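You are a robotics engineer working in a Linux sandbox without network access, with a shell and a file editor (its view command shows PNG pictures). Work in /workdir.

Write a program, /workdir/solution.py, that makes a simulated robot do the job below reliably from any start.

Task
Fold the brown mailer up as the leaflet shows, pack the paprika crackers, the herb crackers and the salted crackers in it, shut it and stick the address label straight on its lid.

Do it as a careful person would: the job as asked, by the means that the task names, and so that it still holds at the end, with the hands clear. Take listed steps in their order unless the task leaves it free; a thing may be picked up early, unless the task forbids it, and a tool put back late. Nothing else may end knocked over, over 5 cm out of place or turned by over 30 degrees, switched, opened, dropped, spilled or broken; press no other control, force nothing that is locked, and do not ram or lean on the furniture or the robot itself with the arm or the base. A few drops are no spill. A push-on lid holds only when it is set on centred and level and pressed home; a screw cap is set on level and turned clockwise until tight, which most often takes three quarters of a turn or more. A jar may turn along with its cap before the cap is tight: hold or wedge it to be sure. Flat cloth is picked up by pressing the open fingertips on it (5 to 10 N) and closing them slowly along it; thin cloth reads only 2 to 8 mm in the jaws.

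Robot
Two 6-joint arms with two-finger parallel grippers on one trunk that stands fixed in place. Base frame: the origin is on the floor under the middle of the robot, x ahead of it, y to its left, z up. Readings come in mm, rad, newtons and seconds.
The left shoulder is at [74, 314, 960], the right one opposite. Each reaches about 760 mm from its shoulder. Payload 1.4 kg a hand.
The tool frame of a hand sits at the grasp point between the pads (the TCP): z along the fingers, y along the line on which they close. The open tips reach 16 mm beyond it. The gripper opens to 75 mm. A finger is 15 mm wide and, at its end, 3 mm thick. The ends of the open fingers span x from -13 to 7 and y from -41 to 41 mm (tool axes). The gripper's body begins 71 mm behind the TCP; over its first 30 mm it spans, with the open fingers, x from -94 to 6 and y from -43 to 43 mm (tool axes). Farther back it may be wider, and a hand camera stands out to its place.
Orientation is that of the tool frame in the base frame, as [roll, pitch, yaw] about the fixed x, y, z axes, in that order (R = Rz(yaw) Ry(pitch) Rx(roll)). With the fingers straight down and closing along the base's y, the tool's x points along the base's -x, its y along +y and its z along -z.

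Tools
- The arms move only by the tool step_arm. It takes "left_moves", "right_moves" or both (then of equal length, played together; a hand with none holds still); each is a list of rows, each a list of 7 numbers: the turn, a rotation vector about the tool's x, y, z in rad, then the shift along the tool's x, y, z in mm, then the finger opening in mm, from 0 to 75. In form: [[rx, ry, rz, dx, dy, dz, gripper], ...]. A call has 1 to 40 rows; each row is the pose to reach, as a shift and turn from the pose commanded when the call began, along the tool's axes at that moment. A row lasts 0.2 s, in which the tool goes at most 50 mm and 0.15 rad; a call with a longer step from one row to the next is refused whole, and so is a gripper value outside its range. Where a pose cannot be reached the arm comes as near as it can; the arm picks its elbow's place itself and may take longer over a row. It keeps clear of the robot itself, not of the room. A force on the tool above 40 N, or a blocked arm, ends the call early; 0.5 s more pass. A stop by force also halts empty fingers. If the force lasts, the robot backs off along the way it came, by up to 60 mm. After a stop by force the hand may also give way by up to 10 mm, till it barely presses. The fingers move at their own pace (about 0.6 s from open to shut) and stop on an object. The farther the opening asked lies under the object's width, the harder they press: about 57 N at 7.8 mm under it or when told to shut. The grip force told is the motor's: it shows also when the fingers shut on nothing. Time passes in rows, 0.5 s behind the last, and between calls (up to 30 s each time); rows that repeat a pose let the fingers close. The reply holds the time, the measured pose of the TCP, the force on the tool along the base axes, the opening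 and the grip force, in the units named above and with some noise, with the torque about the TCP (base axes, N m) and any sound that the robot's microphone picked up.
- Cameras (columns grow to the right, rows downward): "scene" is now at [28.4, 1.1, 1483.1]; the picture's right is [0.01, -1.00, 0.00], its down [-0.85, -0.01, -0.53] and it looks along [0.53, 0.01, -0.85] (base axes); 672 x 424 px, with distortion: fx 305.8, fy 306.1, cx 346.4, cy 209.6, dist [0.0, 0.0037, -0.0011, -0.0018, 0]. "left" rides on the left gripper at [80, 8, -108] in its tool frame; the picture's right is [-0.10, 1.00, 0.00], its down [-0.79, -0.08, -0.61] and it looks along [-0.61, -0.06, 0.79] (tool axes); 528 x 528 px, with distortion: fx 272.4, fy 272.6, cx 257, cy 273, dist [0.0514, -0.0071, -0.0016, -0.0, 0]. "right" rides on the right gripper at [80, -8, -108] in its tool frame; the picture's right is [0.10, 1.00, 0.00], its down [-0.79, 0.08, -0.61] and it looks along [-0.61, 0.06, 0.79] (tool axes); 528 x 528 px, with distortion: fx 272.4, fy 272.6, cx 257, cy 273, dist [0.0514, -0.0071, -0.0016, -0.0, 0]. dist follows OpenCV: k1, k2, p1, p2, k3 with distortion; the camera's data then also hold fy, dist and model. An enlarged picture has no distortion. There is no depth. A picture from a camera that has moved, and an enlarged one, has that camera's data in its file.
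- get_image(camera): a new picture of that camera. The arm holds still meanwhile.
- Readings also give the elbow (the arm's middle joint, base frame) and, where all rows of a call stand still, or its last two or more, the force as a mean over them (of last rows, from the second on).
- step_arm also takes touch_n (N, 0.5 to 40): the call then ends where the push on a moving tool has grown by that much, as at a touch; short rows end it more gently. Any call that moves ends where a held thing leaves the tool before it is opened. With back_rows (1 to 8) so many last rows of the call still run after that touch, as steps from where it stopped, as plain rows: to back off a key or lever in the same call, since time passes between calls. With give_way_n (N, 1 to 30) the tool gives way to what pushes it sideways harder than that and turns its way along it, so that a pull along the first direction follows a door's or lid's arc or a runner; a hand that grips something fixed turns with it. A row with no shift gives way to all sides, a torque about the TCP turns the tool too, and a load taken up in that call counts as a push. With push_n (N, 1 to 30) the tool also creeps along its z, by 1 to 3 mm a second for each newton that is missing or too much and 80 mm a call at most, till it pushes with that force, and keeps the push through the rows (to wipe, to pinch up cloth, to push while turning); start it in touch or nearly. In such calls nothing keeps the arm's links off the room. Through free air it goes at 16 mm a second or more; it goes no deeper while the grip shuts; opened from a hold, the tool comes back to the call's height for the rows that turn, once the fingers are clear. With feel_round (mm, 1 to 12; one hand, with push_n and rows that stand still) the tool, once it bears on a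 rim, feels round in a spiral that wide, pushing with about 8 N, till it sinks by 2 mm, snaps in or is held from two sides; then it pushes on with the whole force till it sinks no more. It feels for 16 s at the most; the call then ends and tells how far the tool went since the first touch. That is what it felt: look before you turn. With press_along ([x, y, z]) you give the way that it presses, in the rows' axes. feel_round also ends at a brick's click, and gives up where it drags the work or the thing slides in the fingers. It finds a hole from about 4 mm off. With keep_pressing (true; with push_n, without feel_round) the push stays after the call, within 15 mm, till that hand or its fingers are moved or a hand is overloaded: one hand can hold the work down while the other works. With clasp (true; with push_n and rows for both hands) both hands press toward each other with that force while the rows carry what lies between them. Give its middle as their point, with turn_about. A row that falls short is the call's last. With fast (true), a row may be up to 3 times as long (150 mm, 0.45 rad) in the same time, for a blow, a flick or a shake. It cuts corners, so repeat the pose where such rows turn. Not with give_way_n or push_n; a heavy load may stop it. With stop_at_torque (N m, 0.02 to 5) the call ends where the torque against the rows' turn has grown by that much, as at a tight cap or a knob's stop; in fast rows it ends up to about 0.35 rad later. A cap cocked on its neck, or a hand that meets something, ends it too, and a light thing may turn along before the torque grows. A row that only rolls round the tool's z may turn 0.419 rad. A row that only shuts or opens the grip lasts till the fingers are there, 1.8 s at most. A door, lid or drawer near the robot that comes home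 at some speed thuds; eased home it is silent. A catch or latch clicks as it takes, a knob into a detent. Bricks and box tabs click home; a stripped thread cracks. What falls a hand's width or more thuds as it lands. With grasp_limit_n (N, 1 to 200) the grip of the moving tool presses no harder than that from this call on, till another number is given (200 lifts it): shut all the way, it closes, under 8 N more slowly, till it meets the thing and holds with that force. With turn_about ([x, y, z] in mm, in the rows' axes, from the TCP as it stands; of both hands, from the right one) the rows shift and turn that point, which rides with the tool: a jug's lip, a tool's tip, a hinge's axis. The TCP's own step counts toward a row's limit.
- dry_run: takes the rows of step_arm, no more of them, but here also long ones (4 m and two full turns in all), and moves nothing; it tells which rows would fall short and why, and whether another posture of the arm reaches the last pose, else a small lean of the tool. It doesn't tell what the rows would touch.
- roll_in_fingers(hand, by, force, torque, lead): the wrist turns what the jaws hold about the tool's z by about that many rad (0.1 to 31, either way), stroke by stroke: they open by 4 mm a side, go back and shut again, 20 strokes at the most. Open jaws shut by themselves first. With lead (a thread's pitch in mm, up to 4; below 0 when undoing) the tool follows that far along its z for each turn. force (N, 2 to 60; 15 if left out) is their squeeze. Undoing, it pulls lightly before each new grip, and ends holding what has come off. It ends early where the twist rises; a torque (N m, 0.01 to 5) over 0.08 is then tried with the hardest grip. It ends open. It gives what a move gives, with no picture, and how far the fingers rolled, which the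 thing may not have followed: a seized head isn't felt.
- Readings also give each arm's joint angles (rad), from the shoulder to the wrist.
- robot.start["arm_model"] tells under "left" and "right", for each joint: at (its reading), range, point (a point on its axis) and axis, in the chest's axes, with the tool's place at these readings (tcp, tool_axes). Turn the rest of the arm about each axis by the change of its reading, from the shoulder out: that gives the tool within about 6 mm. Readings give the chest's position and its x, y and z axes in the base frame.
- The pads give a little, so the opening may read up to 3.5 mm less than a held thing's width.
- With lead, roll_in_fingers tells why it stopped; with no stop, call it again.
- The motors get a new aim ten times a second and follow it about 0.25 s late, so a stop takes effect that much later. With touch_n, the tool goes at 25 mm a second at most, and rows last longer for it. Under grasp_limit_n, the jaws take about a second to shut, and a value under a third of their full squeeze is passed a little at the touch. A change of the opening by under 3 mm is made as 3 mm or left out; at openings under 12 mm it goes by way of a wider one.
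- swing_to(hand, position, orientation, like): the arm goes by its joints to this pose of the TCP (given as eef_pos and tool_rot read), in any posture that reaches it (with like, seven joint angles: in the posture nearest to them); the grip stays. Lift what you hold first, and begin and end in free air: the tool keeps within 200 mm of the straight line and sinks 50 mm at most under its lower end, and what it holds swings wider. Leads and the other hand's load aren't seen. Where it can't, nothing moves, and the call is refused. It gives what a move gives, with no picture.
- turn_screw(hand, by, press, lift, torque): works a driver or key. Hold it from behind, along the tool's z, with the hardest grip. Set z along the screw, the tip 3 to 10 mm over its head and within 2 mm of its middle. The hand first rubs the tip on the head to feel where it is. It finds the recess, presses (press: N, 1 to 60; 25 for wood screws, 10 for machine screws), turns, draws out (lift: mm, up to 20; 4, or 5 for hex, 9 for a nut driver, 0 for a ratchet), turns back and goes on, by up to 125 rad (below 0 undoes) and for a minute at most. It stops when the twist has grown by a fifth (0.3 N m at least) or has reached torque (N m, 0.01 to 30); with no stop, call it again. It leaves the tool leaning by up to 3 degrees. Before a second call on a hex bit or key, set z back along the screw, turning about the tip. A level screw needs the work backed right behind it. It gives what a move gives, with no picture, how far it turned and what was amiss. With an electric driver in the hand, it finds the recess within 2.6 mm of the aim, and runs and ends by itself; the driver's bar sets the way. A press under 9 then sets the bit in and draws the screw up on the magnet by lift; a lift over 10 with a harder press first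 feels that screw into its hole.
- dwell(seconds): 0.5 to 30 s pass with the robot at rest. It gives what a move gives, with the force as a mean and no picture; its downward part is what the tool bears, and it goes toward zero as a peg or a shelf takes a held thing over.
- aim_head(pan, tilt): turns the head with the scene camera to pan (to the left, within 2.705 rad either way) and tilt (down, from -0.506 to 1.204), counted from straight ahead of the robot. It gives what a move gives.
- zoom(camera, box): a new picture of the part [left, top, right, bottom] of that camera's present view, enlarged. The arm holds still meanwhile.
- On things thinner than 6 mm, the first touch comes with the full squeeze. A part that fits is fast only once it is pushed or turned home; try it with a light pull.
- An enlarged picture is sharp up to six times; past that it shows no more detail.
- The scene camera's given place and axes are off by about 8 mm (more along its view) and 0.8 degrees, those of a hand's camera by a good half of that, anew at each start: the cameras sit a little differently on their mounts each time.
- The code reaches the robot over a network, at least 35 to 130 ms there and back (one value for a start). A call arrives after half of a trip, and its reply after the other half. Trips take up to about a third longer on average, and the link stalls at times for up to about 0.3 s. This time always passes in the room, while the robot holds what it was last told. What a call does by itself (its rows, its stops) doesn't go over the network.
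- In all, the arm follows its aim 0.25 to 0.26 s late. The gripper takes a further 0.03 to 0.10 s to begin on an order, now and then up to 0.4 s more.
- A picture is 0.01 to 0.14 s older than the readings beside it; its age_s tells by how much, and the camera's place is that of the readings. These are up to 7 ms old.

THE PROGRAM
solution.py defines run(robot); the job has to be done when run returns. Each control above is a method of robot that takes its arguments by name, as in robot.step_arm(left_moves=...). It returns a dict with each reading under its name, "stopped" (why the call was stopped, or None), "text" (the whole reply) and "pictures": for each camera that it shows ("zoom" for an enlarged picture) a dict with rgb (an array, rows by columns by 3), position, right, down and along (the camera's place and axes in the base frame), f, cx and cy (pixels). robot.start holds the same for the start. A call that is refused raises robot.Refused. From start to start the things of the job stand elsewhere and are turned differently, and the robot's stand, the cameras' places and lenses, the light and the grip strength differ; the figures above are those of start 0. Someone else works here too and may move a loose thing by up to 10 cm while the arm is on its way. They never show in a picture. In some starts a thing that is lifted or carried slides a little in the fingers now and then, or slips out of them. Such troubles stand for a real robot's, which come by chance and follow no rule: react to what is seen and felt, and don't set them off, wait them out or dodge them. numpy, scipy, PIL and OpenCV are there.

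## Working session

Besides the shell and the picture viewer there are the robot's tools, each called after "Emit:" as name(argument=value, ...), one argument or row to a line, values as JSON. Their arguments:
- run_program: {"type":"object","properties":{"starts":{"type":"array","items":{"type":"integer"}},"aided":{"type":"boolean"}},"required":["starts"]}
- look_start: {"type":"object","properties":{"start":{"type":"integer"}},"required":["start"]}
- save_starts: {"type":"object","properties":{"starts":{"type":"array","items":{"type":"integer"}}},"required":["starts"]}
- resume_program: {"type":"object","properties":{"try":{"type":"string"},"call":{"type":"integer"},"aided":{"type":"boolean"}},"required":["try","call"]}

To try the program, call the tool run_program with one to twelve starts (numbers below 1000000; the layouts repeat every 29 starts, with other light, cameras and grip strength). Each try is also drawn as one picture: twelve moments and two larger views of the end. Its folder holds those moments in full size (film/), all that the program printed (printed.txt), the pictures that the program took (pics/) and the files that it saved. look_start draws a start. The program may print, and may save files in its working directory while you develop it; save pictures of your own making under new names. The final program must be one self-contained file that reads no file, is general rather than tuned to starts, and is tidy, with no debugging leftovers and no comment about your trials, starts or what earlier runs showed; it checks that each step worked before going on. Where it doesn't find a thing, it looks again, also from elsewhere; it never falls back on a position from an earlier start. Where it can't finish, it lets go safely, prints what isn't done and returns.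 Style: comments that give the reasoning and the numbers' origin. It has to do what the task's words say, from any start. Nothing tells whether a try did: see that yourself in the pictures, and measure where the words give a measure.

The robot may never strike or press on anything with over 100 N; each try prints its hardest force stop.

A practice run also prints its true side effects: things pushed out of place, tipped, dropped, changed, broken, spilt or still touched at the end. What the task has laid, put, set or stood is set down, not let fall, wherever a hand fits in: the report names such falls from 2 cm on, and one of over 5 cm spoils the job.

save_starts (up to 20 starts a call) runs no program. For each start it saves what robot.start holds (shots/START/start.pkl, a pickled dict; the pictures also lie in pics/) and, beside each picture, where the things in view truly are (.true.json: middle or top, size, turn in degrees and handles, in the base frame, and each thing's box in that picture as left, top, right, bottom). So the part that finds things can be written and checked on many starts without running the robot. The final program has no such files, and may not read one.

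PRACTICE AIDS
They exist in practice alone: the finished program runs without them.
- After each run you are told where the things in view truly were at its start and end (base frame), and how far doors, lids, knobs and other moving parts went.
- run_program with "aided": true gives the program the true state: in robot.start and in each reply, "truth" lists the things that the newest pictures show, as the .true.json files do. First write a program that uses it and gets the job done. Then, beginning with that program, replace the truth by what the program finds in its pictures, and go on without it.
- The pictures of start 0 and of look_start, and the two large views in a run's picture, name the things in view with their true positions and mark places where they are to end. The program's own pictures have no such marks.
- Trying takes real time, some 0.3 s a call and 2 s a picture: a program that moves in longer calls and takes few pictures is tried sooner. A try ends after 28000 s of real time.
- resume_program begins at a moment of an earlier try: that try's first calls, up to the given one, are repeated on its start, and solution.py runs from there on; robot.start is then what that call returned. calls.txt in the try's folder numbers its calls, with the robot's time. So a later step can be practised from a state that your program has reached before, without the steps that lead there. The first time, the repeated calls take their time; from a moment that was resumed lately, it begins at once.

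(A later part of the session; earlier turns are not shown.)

View /workdir/pics/a.png

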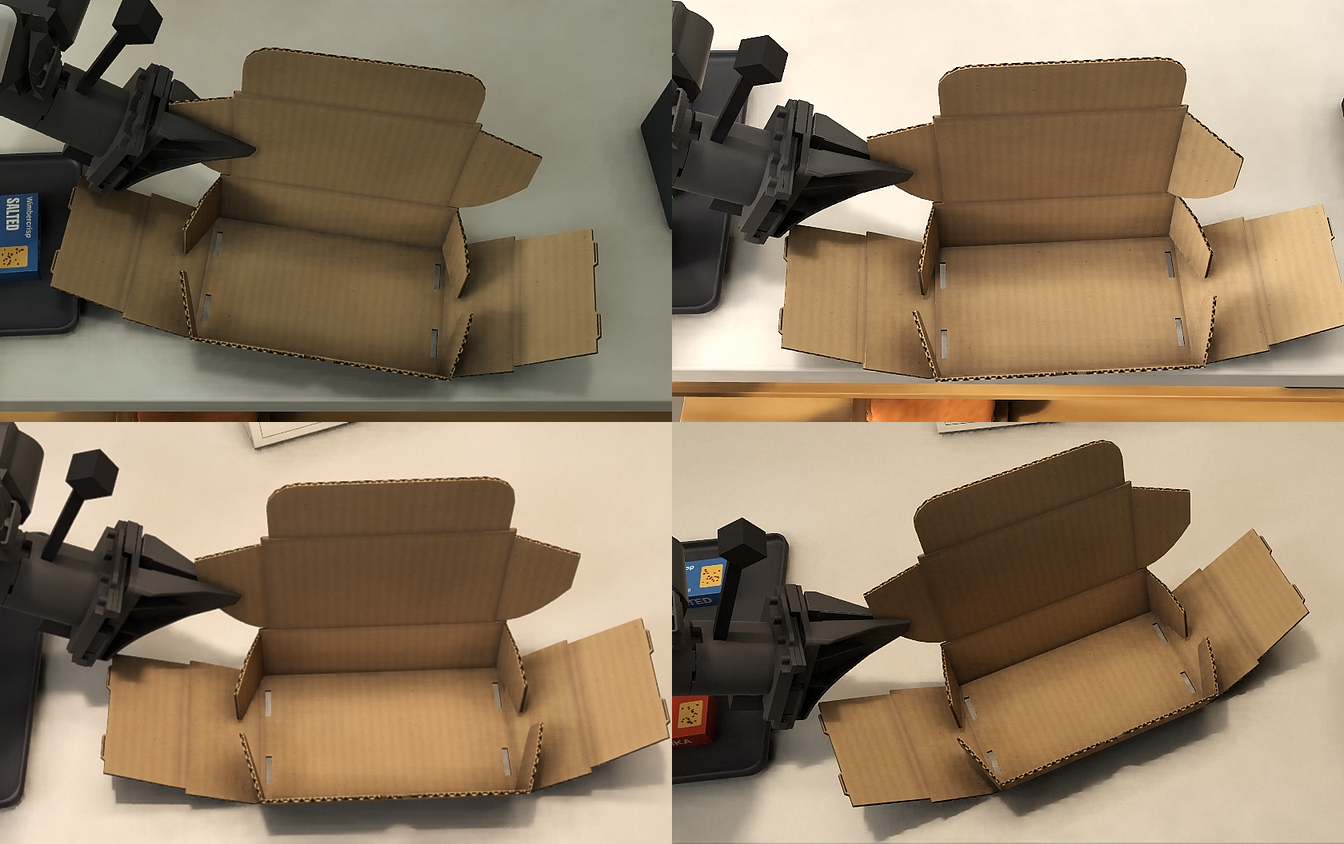

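```bash
cd /workdir; sed -n '/raise the front wall call 49/,/fold the left ears/p' runs/081_start2/log.txt | cut -c1-170; for s in 0 1 2; do sed -n '/raise the back wall call 4 /,/call 37/p' runs/081_start$s/log.txt | grep -E "LOOK|carry|off\(" | cut -c1-170 | sed 's/raise_back.//' | tail -13; done
```

```text
===== raise the front wall call 49 t 91 wall 264 [378.6 109.   -0.7]
50 92s take/move x1 R(95,-154,128) e(0,-1,-1) F(-2,0,2) w35.6 off(0,0,0) tilt 0  
51 94s raise_front/take x8 R(105,-99,105) e(1,1,0) F(0,-1,0) w2.2 rw=19  
carry right [378.6 109.   -0.7] -> [430. 109. -10.]
52 97s carry/carry x6 R(105,-99,105) e(-1,0,-1) F(-1,0,0) w2.2 off(-4,0,0) tilt 0  
53 99s raise_front/lift_front x7 R(159,-98,53) e(0,-1,-2) F(-3,0,0) w2.2 rw=27 off(7,-2,0) tilt 38  
54 102s take/move x8 L(-87,97,125) e(0,-1,1) F(1,0,0) w55.8 F=0  
55 104s lift_front/take x8 L(-61,60,86) e(5,0,2) F(-2,1,3) w2.2 F=18 B=57 off(6,-3,0) tilt 35  
56 107s lift_front/let_go x7 R(163,-158,89) e(0,-1,-3) F(2,1,0) w24.1 rw=11  
57 110s lift_front/move x11 R(60,-496,343) e(-1,-1,2) F(2,0,0) w24.1   
58 111s raise_front/lift_front x6 L(-62,60,31) e(6,-2,4) F(-1,0,2) w2.2 F=73 off(7,-3,0) tilt 4  
carry left [430. 109. -10.] -> [410.  99.  10.]
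59 114s carry/carry x9 L(-62,60,31) e(13,-5,8) F(3,0,1) w2.2 F=70 off(15,-6,0) tilt 6  
60 117s raise_front/overfold_front x10 L(-36,60,23) e(3,0,-2) F(-1,0,2) w2.2 F=131 B=41 lw=3 off(6,-4,0) tilt 1  
61 120s raise_front/overfold_front x10 L(-59,60,31) e(2,0,1) F(1,0,0) w2.2 F=82 B=49 lw=6 off(3,-1,1) tilt 2  
===== fold the right ears in call 61 t 120 wall 369 [410.  99.  10.]
carry left [410.  99.  10.] -> [410.  99.   0.]
62 122s carry/carry x6 L(-59,60,31) e(1,0,0) F(-2,0,1) w2.2   
63 124s fold_ears/bear x6 L(-59,60,31) e(-3,1,-6) F(0,0,6) w2.2 F=85 off(-1,-1,0) tilt 0  
64 LOOK _run_code/fold_ears place err [-1.3 -0.8  0.3] B 62>50 lw 12>6
65 128s push_ear/move x11 R(88,-173,55) e(0,2,0) F(-3,0,0) w0.0   
66 134s fold_ears/push_ear x28 R(52,-62,28) e(-1,0,-2) F(-1,-1,1) w0.0 B=61 off(0,12,4) tilt 0  
67 136s fold_ears/push_ear x8 R(40,-146,69) e(-1,0,-1) F(1,0,0) w0.0   
68 LOOK _run_code/fold_ears place err [-0.1 12.   4. ] rbe 76>-1 B 50>61
69 141s push_ear/move x8 R(-83,-173,58) e(-1,-1,0) F(2,0,-1) w0.0 off(0,0,0) tilt 0  
70 147s fold_ears/push_ear x25 R(-37,-62,20) e(4,-2,-2) F(2,-1,0) w0.0 rfe=143  
71 149s fold_ears/push_ear x10 R(-21,-146,51) e(-1,-1,-1) F(1,0,-1) w0.0 rfe=72  
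72 152s fold_ears/move x12 R(-44,-498,343) e(-2,0,3) F(-1,1,-2) w0.0   
73 LOOK _run_code/fold_ears place err [ 0. -1. -1.] 
===== fold the right ears in call 73 t 152 wall 506 [408.6 109.2   3.3]
carry left [408.6 109.2   3.3] -> [410.  109.2   0. ]
74 154s carry/carry x4 L(-55,53,31) e(0,3,-1) F(-2,1,1) w2.2 off(2,-9,-2) tilt 1  
75 156s fold_ears/bear x6 L(-55,53,31) e(-2,3,-6) F(0,0,8) w2.2   
76 LOOK _run_code/fold_ears place err [ 0.6 -9.  -2.7] 
77 160s push_ear/move x10 R(88,-173,55) e(0,2,-2) F(-3,-1,-1) w0.0 off(0,0,0) tilt 0  
78 166s fold_ears/push_ear x26 R(47,-62,27) e(-1,-4,-5) F(-1,-2,0) w0.0 rbe=149  
79 168s fold_ears/push_ear x7 R(33,-146,65) e(0,0,-1) F(1,0,-1) w0.0 rbe=75  
80 LOOK _run_code/fold_ears place err [0. 0. 0.] 
81 171s fold_ears/move x11 R(15,-490,343) e(0,1,1) F(1,0,-1) w0.0   
82 LOOK _run_code/fold_ears place err [0. 0. 0.] 
===== fold the left ears in call 82 t 171 wall 578 [410.6 100.2  -2.7]
13 15s push_out x1 L(68,188,15) e(-1,2,-1) F(-1,1,0) w0.0 R(68,-188,15) e(0,-1,0) F(-2,0,0) w0.0 off(0,-1,1) tilt 0  
15 LOOK _run_code/place err [-0.  -1.1  1.1] 
19 25s grip_blank x6 R(-96,-30,-13) e(-3,0,0) F(-2,0,1) w0.0 off(-5,1,-1) tilt 23  
21 29s grip_blank x4 R(-98,-30,63) e(-2,0,-1) F(1,0,0) w0.0 F=-1 rfe=3 lw=24 L=2 off(-7,0,0) tilt 16  
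carry left [372.  -18.9  13.1] -> [430.    1.1  30. ]
22 32s carry/carry x8 L(159,98,81) e(-3,1,-1) F(1,-1,-1) w2.0 off(-8,2,0) tilt 11  
26 38s crease_back x7 R(0,-25,3) e(-4,0,-1) F(-2,0,14) w0.0 L(149,98,69) e(-1,1,-5) F(0,-2,-4) w2.2 B=25 lw=29 L=6 off(-3,1,-1) tilt 1  
27 LOOK crease_back place err [-3.1 -0.9 -0.9] 
28 39s crease_back x4 L(148,70,86) e(6,10,-11) F(0,3,-1) w24.2 B=27 off(7,-4,-5) tilt 0  
30 45s crease_back x4 R(0,-25,23) e(-4,-2,-3) F(1,0,0) w0.0 B=44 off(1,-6,-3) tilt 1  
34 54s overfold_back x19 L(-54,70,77) e(8,10,-3) F(-1,5,4) w24.2 off(-18,-10,2) tilt 0  
35 58s overfold_back x15 L(102,105,118) e(1,2,-2) F(-1,1,0) w36.3 lw=6 L=0 rw=7 off(-14,-9,1) tilt 0  
37 LOOK _run_code/place err [ -8. -15.   1.] B 61>44 rw 0>7
19 25s grip_blank x7 R(-95,-30,-17) e(-1,-2,-2) F(-2,-1,1) w0.0 off(-7,0,1) tilt 24  
20 28s grip_blank x7 L(152,97,90) e(-1,-2,0) F(-1,0,1) w2.2 F=-3 lw=27 off(-13,-2,-1) tilt 24  
21 29s grip_blank x5 R(-98,-30,63) e(-1,0,2) F(0,0,-1) w0.0 off(-13,-2,0) tilt 21  
carry left [326.  -47.3  -3.7] -> [430.  -27.3  20. ]
22 33s carry/carry x10 L(159,98,81) e(-5,1,-3) F(1,0,-1) w2.0 F=0 rfe=3 lw=21 off(-23,4,-1) tilt 10  
26 39s crease_back x7 R(0,-25,3) e(-4,-1,0) F(-2,-1,15) w0.0 L(149,98,69) e(-2,0,-7) F(1,-1,0) w2.2 B=22 lw=29 L=7 off(-17,3,-2) tilt 0  
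27 LOOK crease_back place err [-17.1  -2.5  -1.7] 
28 40s crease_back x4 L(148,70,86) e(11,13,-9) F(1,3,-1) w24.2 B=26 lw=26 off(4,-2,-4) tilt 0  
30 46s crease_back x4 R(0,-25,23) e(-2,0,-1) F(1,0,-2) w0.0 B=43 off(-2,-3,-2) tilt 1  
34 56s overfold_back x19 L(-54,70,77) e(5,3,0) F(2,0,2) w24.2 L=7 off(-12,-4,1) tilt 0  
35 60s overfold_back x15 L(102,105,118) e(-4,-1,-1) F(-1,0,0) w36.2 ro=-4 rw=41 lw=7 L=0 off(7,-2,-4) tilt 1  
36 61s overfold_back x6 R(-12,-178,53) e(0,-2,0) F(0,1,-1) w63.8 L(93,155,139) e(-1,0,-1) F(1,-1,-1) w36.2 ro=0 rw=15 off(-12,19,-5) tilt 0  
37 LOOK _run_code/place err [-17.1  13.9  -5. ] B 61>43 rw 0>15
19 27s grip_blank x6 L(-96,30,-16) e(-1,1,-1) F(-1,0,2) w0.0 off(-4,0,0) tilt 22  
20 30s grip_blank x6 R(152,-99,87) e(1,2,1) F(-1,0,1) w2.2 F=-3 rw=28 off(-8,2,1) tilt 22  
21 31s grip_blank x5 L(-98,30,63) e(0,0,0) F(0,0,-1) w0.0 off(-8,2,1) tilt 20  
carry right [370.6 115.   -2.7] -> [400. 115. -10.]
22 34s carry/carry x5 R(159,-98,81) e(-18,0,-11) F(0,2,-1) w2.2 lo=3 rw=23 off(-36,-4,2) tilt 11  
26 40s crease_back x7 L(0,25,3) e(-7,1,-1) F(-2,0,18) w0.0 R(149,-98,69) e(-14,0,-11) F(0,1,0) w2.2 B=18 L=11 rw=30 off(-32,-5,3) tilt 0  
27 LOOK crease_back place err [-32.4   1.    3.3] B 24>18
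28 41s crease_back x5 R(148,-70,86) e(9,-14,-10) F(0,-5,-1) w24.5 B=25 rw=25 off(5,2,3) tilt 0  
30 47s crease_back x5 L(0,25,23) e(-1,1,0) F(1,0,0) w0.0 B=41 off(-3,3,2) tilt 1  
34 58s overfold_back x19 R(-54,-70,77) e(6,-5,0) F(2,0,3) w24.1 lo=-1 L=7 rw=13 off(-15,3,-2) tilt 0  
35 61s overfold_back x15 R(102,-105,118) e(-4,0,1) F(-2,-1,0) w36.4 lo=-4 lw=37 L=0 rw=7 off(6,-1,5) tilt 1  
36 63s overfold_back x6 L(-12,178,53) e(0,-1,1) F(0,0,0) w64.1 R(93,-155,139) e(0,0,0) F(0,0,-1) w36.4 lo=0 lw=12 off(3,-5,4) tilt 0  
37 LOOK _run_code/place err [ 2. -5.  4.] B 61>41 lw 0>12
```

```bash
cd /workdir; ls; wc -l m/*.py; cat mk.sh; cat m/a_geom.py
```

```text
cache
cache.py
cal1.py
cal2.py
calout.pkl
cals.pkl
f1.txt
f2.txt
fake.py
fixes.pkl
id1.py
id2.py
id3.py
kin.py
ld.py
lg.sh
log.txt
m
mk.sh
mont.py
ov.py
pics
pr.py
rect.py
runs
s1.py
s10.py
s11.py
s12.py
s13.py
s2.py
s3.py
s4.py
s5.py
s6.py
s7.py
s8.py
s9.py
sh.sh
shots
solution.py
src
start0
t1.py
t2.py
t3.py
t4.py
t5.py
t6.py
t7.py
t8.py
   223 m/a_geom.py
    98 m/b_mailer.py
   349 m/c_motion.py
   166 m/d_vision.py
   176 m/e_calib.py
   110 m/f_plan.py
   231 m/g_walls.py
   202 m/h_sides.py
   323 m/i_pack.py
   212 m/k_job.py
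    29 m/x_collect.py
   120 m/x_dev.py
  2239 total
# usage: bash mk.sh "dict(...)"  -> dev build; no argument -> final build
cd /workdir
if [ -z "$1" ]; then cat m/[a-w]_*.py > solution.py; else (cat m/[a-w]_*.py; echo "CFG=$1"; cat m/x_dev.py) > solution.py; fi
python3 -c "exec(open('solution.py').read())" && wc -l solution.py
"""Fold the brown mailer, pack the three cracker boxes, shut it and label it.

The arms are soft and their readings are a few degrees off, so the program first
calibrates both arms and all cameras against the flat blank, whose shape it knows.
From then on it follows the mailer by fitting a folding model to enlarged scene
pictures, and gives every move in the mailer's own frame. Creased card springs back
by about half of its furthest fold, so most creases are bent well past their goal.

Units are mm, newtons and degrees; joint angles are in rad.
"""
from collections import namedtuple

import cv2
import numpy as np
from scipy.optimize import least_squares
from scipy.sparse.csgraph import dijkstra
from scipy.spatial.transform import Rotation


class Trouble(Exception):
    """A step did not work out; the hands let go and it may be tried again."""


# ------------------------------------------------------------------ geometry

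X, Y, Z = np.eye(3)
SIDE = {'left': 1, 'right': -1}
DOWN = np.diag([-1.0, 1.0, -1.0])  # fingers down, closing along y, camera toward the robot


def other(hand):
    return 'left' if hand == 'right' else 'right'


def sin(deg):
    return np.sin(np.radians(deg))


def cos(deg):
    return np.cos(np.radians(deg))


def norm(v):
    return np.linalg.norm(v, axis=-1)


def unit(v):
    v = np.asarray(v, float)
    return v / norm(v)[..., None]


def transposed(R):
    return np.swapaxes(R, -1, -2)


def exp_rot(v):
    """Matrices of rotation vectors (rad)."""
    v = np.asarray(v, float)
    return Rotation.from_rotvec(v.reshape(-1, 3)).as_matrix().reshape(v.shape[:-1] + (3, 3))


def log_rot(R):
    """Rotation vectors (rad) of matrices."""
    return Rotation.from_matrix(R.reshape(-1, 3, 3)).as_rotvec().reshape(R.shape[:-1])


def rot(axis, deg):
    return exp_rot(unit(axis) * np.radians(deg)[..., None])


def frame(z, y):
    """Tool axes with the fingers along z, closing as nearly along y as they can."""
    z = unit(z)
    x = unit(np.cross(y, z))
    return np.stack([x, np.cross(z, x), z], -1)


def apply(R, v):
    return (R @ v[..., None])[..., 0]


def leaning(toward, tilt, spin):
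    """Fingers down, spun about the vertical, the hand then leant over toward an azimuth."""
    return rot(Z, toward) @ rot(Y, tilt) @ rot(Z, spin - toward) @ DOWN


def grid(*values):
    """All combinations of the values, one a row."""
    return np.stack(np.meshgrid(*values), -1).reshape(-1, len(values)).astype(float)


def newton_step(misses, size, scale):
    """One Gauss-Newton step on `misses`, which takes a batch of steps. Misses far beyond
    `scale` count for little. Returns the step, the misses left, and the normal matrix."""
    batch = misses(np.vstack([np.zeros(size), 0.01 * np.eye(size)]))
    slopes, step = (batch[1:] - batch[0]).T / 0.01, np.zeros(size)
    for _ in range(6):
        weighted = slopes.T / (1 + ((batch[0] + slopes @ step) / scale) ** 2)
        step = -np.linalg.solve(weighted @ slopes, weighted @ batch[0])
    return step, batch[0] + slopes @ step, weighted @ slopes


# A block is an obstacle: its middle, its axes and its half sizes.
Block = namedtuple('Block', 'centre axes half')


def block_gap(points, block):
    """Signed distance from points to a block."""
    d = np.abs((points - block.centre) @ block.axes) - block.half
    return norm(np.maximum(d, 0)) + np.minimum(d.max(-1), 0)


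# ------------------------------------------------------------------ the arms

# Link sizes and joint ranges are those of robot.start["arm_model"]. The joints are
# counted alike on both sides: yaw, shoulder, elbow, wrist pitch, wrist yaw, roll.
# The program's own tool point is the middle between the fingertips, 16 mm past the TCP.
TIP = 16.0
UPPER_ARM, FOREARM, WRIST, HAND = 264.0, np.array([245.0, 0, 60]), 74.0, np.array([44.0, 0, 166.3 + TIP])
AHEAD = np.array([[0, 0, 1.0], [0, 1, 0], [-1, 0, 0]])
LOWEST = np.array([-2.5, -1.54, -1.535, -1.536, -1.536, -2.06])
HIGHEST = np.array([2.5, 2.06, 1.48, 1.536, 1.536, 2.06])
TRUNK = Block(np.array([0, 0, 500.0]), np.eye(3), np.array([162, 400, 360.0]))  # the arms refuse to enter it


def shoulder(side):
    return np.array([60, 300.0 * side, 960])


def forward(side, q):
    """Fingertip point, tool axes, and a point and an axis of each joint."""
    q = np.asarray(q, float)
    R0 = exp_rot(Z * q[..., 0:1])
    R1 = R0 @ exp_rot(Y * q[..., 1:2])
    R2 = R1 @ exp_rot(Y * q[..., 2:3])
    R3 = R2 @ exp_rot(Y * q[..., 3:4])
    R = R3 @ exp_rot(Z * q[..., 4:5]) @ exp_rot(X * q[..., 5:6]) @ AHEAD
    p1 = shoulder(side) + 20 * R0[..., 0]
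    p2 = p1 + UPPER_ARM * R1[..., 2]
    p3 = p2 + R2 @ FOREARM
    p4 = p3 + WRIST * R3[..., 0]
    points = np.stack([p1 - 20 * R0[..., 0], p1, p2, p3, p4, p4], -2)
    axes = np.stack([R0[..., 2], R0[..., 1], R0[..., 1], R0[..., 1], R3[..., 2], R[..., 2]], -2)
    return p4 + R @ HAND, R, points, axes


def inverse(side, P, R):
    """Joint angles for a fingertip pose, and how far (rad) they stay from the nearest limit."""
    W = P - R @ HAND - shoulder(side)
    yaw = np.arctan2(W[..., 1], W[..., 0])
    L = exp_rot(-Z * yaw[..., None]) @ R
    pitch = (np.arctan2(-L[..., 2, 2], L[..., 0, 2]) + 1.8) % (2 * np.pi) - 1.8
    swing = np.arcsin(np.clip(L[..., 1, 2], -1, 1))
    T = exp_rot(-Z * swing[..., None]) @ exp_rot(-Y * pitch[..., None]) @ L
    out = np.hypot(W[..., 0], W[..., 1]) - 20 - WRIST * np.cos(pitch)
    up = W[..., 2] + WRIST * np.sin(pitch)
    fore = norm(FOREARM)
    stretch = (out ** 2 + up ** 2 - UPPER_ARM ** 2 - fore ** 2) / (2 * UPPER_ARM * fore)
    bend = np.arccos(np.clip(stretch, -1, 1))
    lift = np.arctan2(out, up) - np.arctan2(fore * np.sin(bend), UPPER_ARM + fore * np.cos(bend))
    elbow = bend - np.arctan2(FOREARM[0], FOREARM[2])
    q = np.stack([yaw, lift, elbow, pitch - lift - elbow, swing, np.arctan2(T[..., 2, 1], T[..., 1, 1])], -1)
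    room = np.minimum(q - LOWEST, HIGHEST - q).min(-1)
    return q, np.minimum(room, np.minimum(bend - 0.3, (0.98 - stretch) * 5))  # a straight elbow is a limit too


def robot_joints(side, q):
    """The seven angles by which the robot itself names this posture."""
    return [-side * q[0], q[1], 0.0, q[2] + np.pi / 2, q[3], np.pi / 2 + side * q[4], -side * q[5]]


def weight_torque(side, q):
    """Torque (N m) of the arm's own weight on each joint, from rough link masses."""
    P, R, points, axes = forward(side, q)
    middles = np.concatenate([(points[..., 1:4, :] + points[..., 2:5, :]) / 2, points[..., 4:5, :],
                              (P + R @ [-44, 0, -101])[..., None, :]], -2)
    borne = np.triu(np.ones((6, 5)), -1) * [1.5, 1.0, 0.45, 0.4, 0.7]
    lever = borne @ middles - borne.sum(1)[:, None] * points
    return (np.cross(lever, -9.81e-3 * Z) * axes).sum(-1)


# The hand as points and balls (x, y, z, radius) from the fingertips, measured in the scene
# camera's pictures. A finger is a wedge that widens toward -x; its y counts from the pad.
FINGER = np.array([(7, 0, z, 0) for z in np.linspace(0, -71, 6)]
                  + [(-6, 0, 0, 0), (-25, 0, -24, 0), (-47, 0, -46, 0), (-68, 0, -64, 0), (-94, 0, -73, 0),
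                     (7, 3, 0, 0), (-6, 3, 0, 0), (7, 4.5, -15, 0), (-15, 4.5, -12, 0), (7, 6.5, -30, 0),
                     (-30, 6.5, -30, 0), (7, 15, -51, 0), (-52, 15, -51, 0)]
                  + [(x, 25, -72, 0) for x in np.linspace(7, -94, 5)], float)
PALM = np.array([(x, y, -95, 9) for x in (-86, -65, -44, -23, -2) for y in (-37, -12, 12, 37)]
                + [(-44, 0, z, 30) for z in (-126, -151, -176, -201)]
                + [(x, 0, -136, 8) for x in (0, 20, 40, 60)] + [(80, 0, -128, 14)], float)
RADII = np.r_[np.zeros(2 * len(FINGER)), PALM[:, 3], 33, 33, 34, 34, [40] * 5]
FEW = np.r_[0, 5, 10, 20, 23, len(FINGER) + np.array([0, 5, 10, 20, 23]), 2 * len(FINGER):len(RADII)]
NEAR_TIP = np.r_[np.tile(norm(FINGER[:, :3]) < 35, 2), np.zeros(len(RADII) - 2 * len(FINGER), bool)]


def arm_balls(side, q, opening):
    """Middles of the balls (see RADII) that make up fingers, palm, wrist and forearm."""
    P, R, points, axes = forward(side, q)
    finger = FINGER[:, :3] + Y * np.asarray(opening)[..., None, None] / 2
    palm = np.broadcast_to(PALM[:, :3], finger.shape[:-2] + (len(PALM), 3))
    hand = P[..., None, :] + np.concatenate([finger, finger * [1, -1, 1], palm], -2) @ transposed(R)
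    elbow, bend, wrist = (points[..., k, :] for k in (2, 3, 4))
    arm = ([wrist + axes[..., 4, :] * k for k in (47, 70)] + [bend, (bend + wrist) / 2]
           + [bend + (elbow - bend) * k for k in (0.12, 0.3, 0.5, 0.7, 1)])
    return np.concatenate([hand, np.stack(arm, -2)], -2)


def hand_gap(P, R, opening, points):
    """Rough distance from a hand to the nearest of some points; each part is cut out by planes."""
    local = ((points - P[..., None, :]) @ R).astype(np.float32)
    x, y, z = local[..., 0], np.abs(local[..., 1]), local[..., 2]
    out = y - opening / 2
    parts = [(-out, z, -46 - z, x - 7, (-x - 6) * 0.746 + z * 0.665, (out - 3) * 0.98 + z * 0.2),  # finger's end
             (-out, z + 46, -87 - z, x - 7, -x - 95, (-x - 47) * 0.5 + (z + 46) * 0.867, out - 25,
              (out - 13) * 0.9 + (z + 46) * 0.43),  # finger's root
             (x - 7, -x - 95, y - 46, z + 87, -104 - z),  # rail
             (np.hypot(x + 44, y) - 30, z + 104, -215 - z),  # motor
             (np.abs(x - 80) - 15, y - 22, np.abs(z + 124) - 16),  # camera
             (x - 70, -x - 15, y - 9, np.abs(z + 136) - 8)]  # its stem
    return np.min([np.maximum.reduce(part) for part in parts], 0).min(-1)
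```

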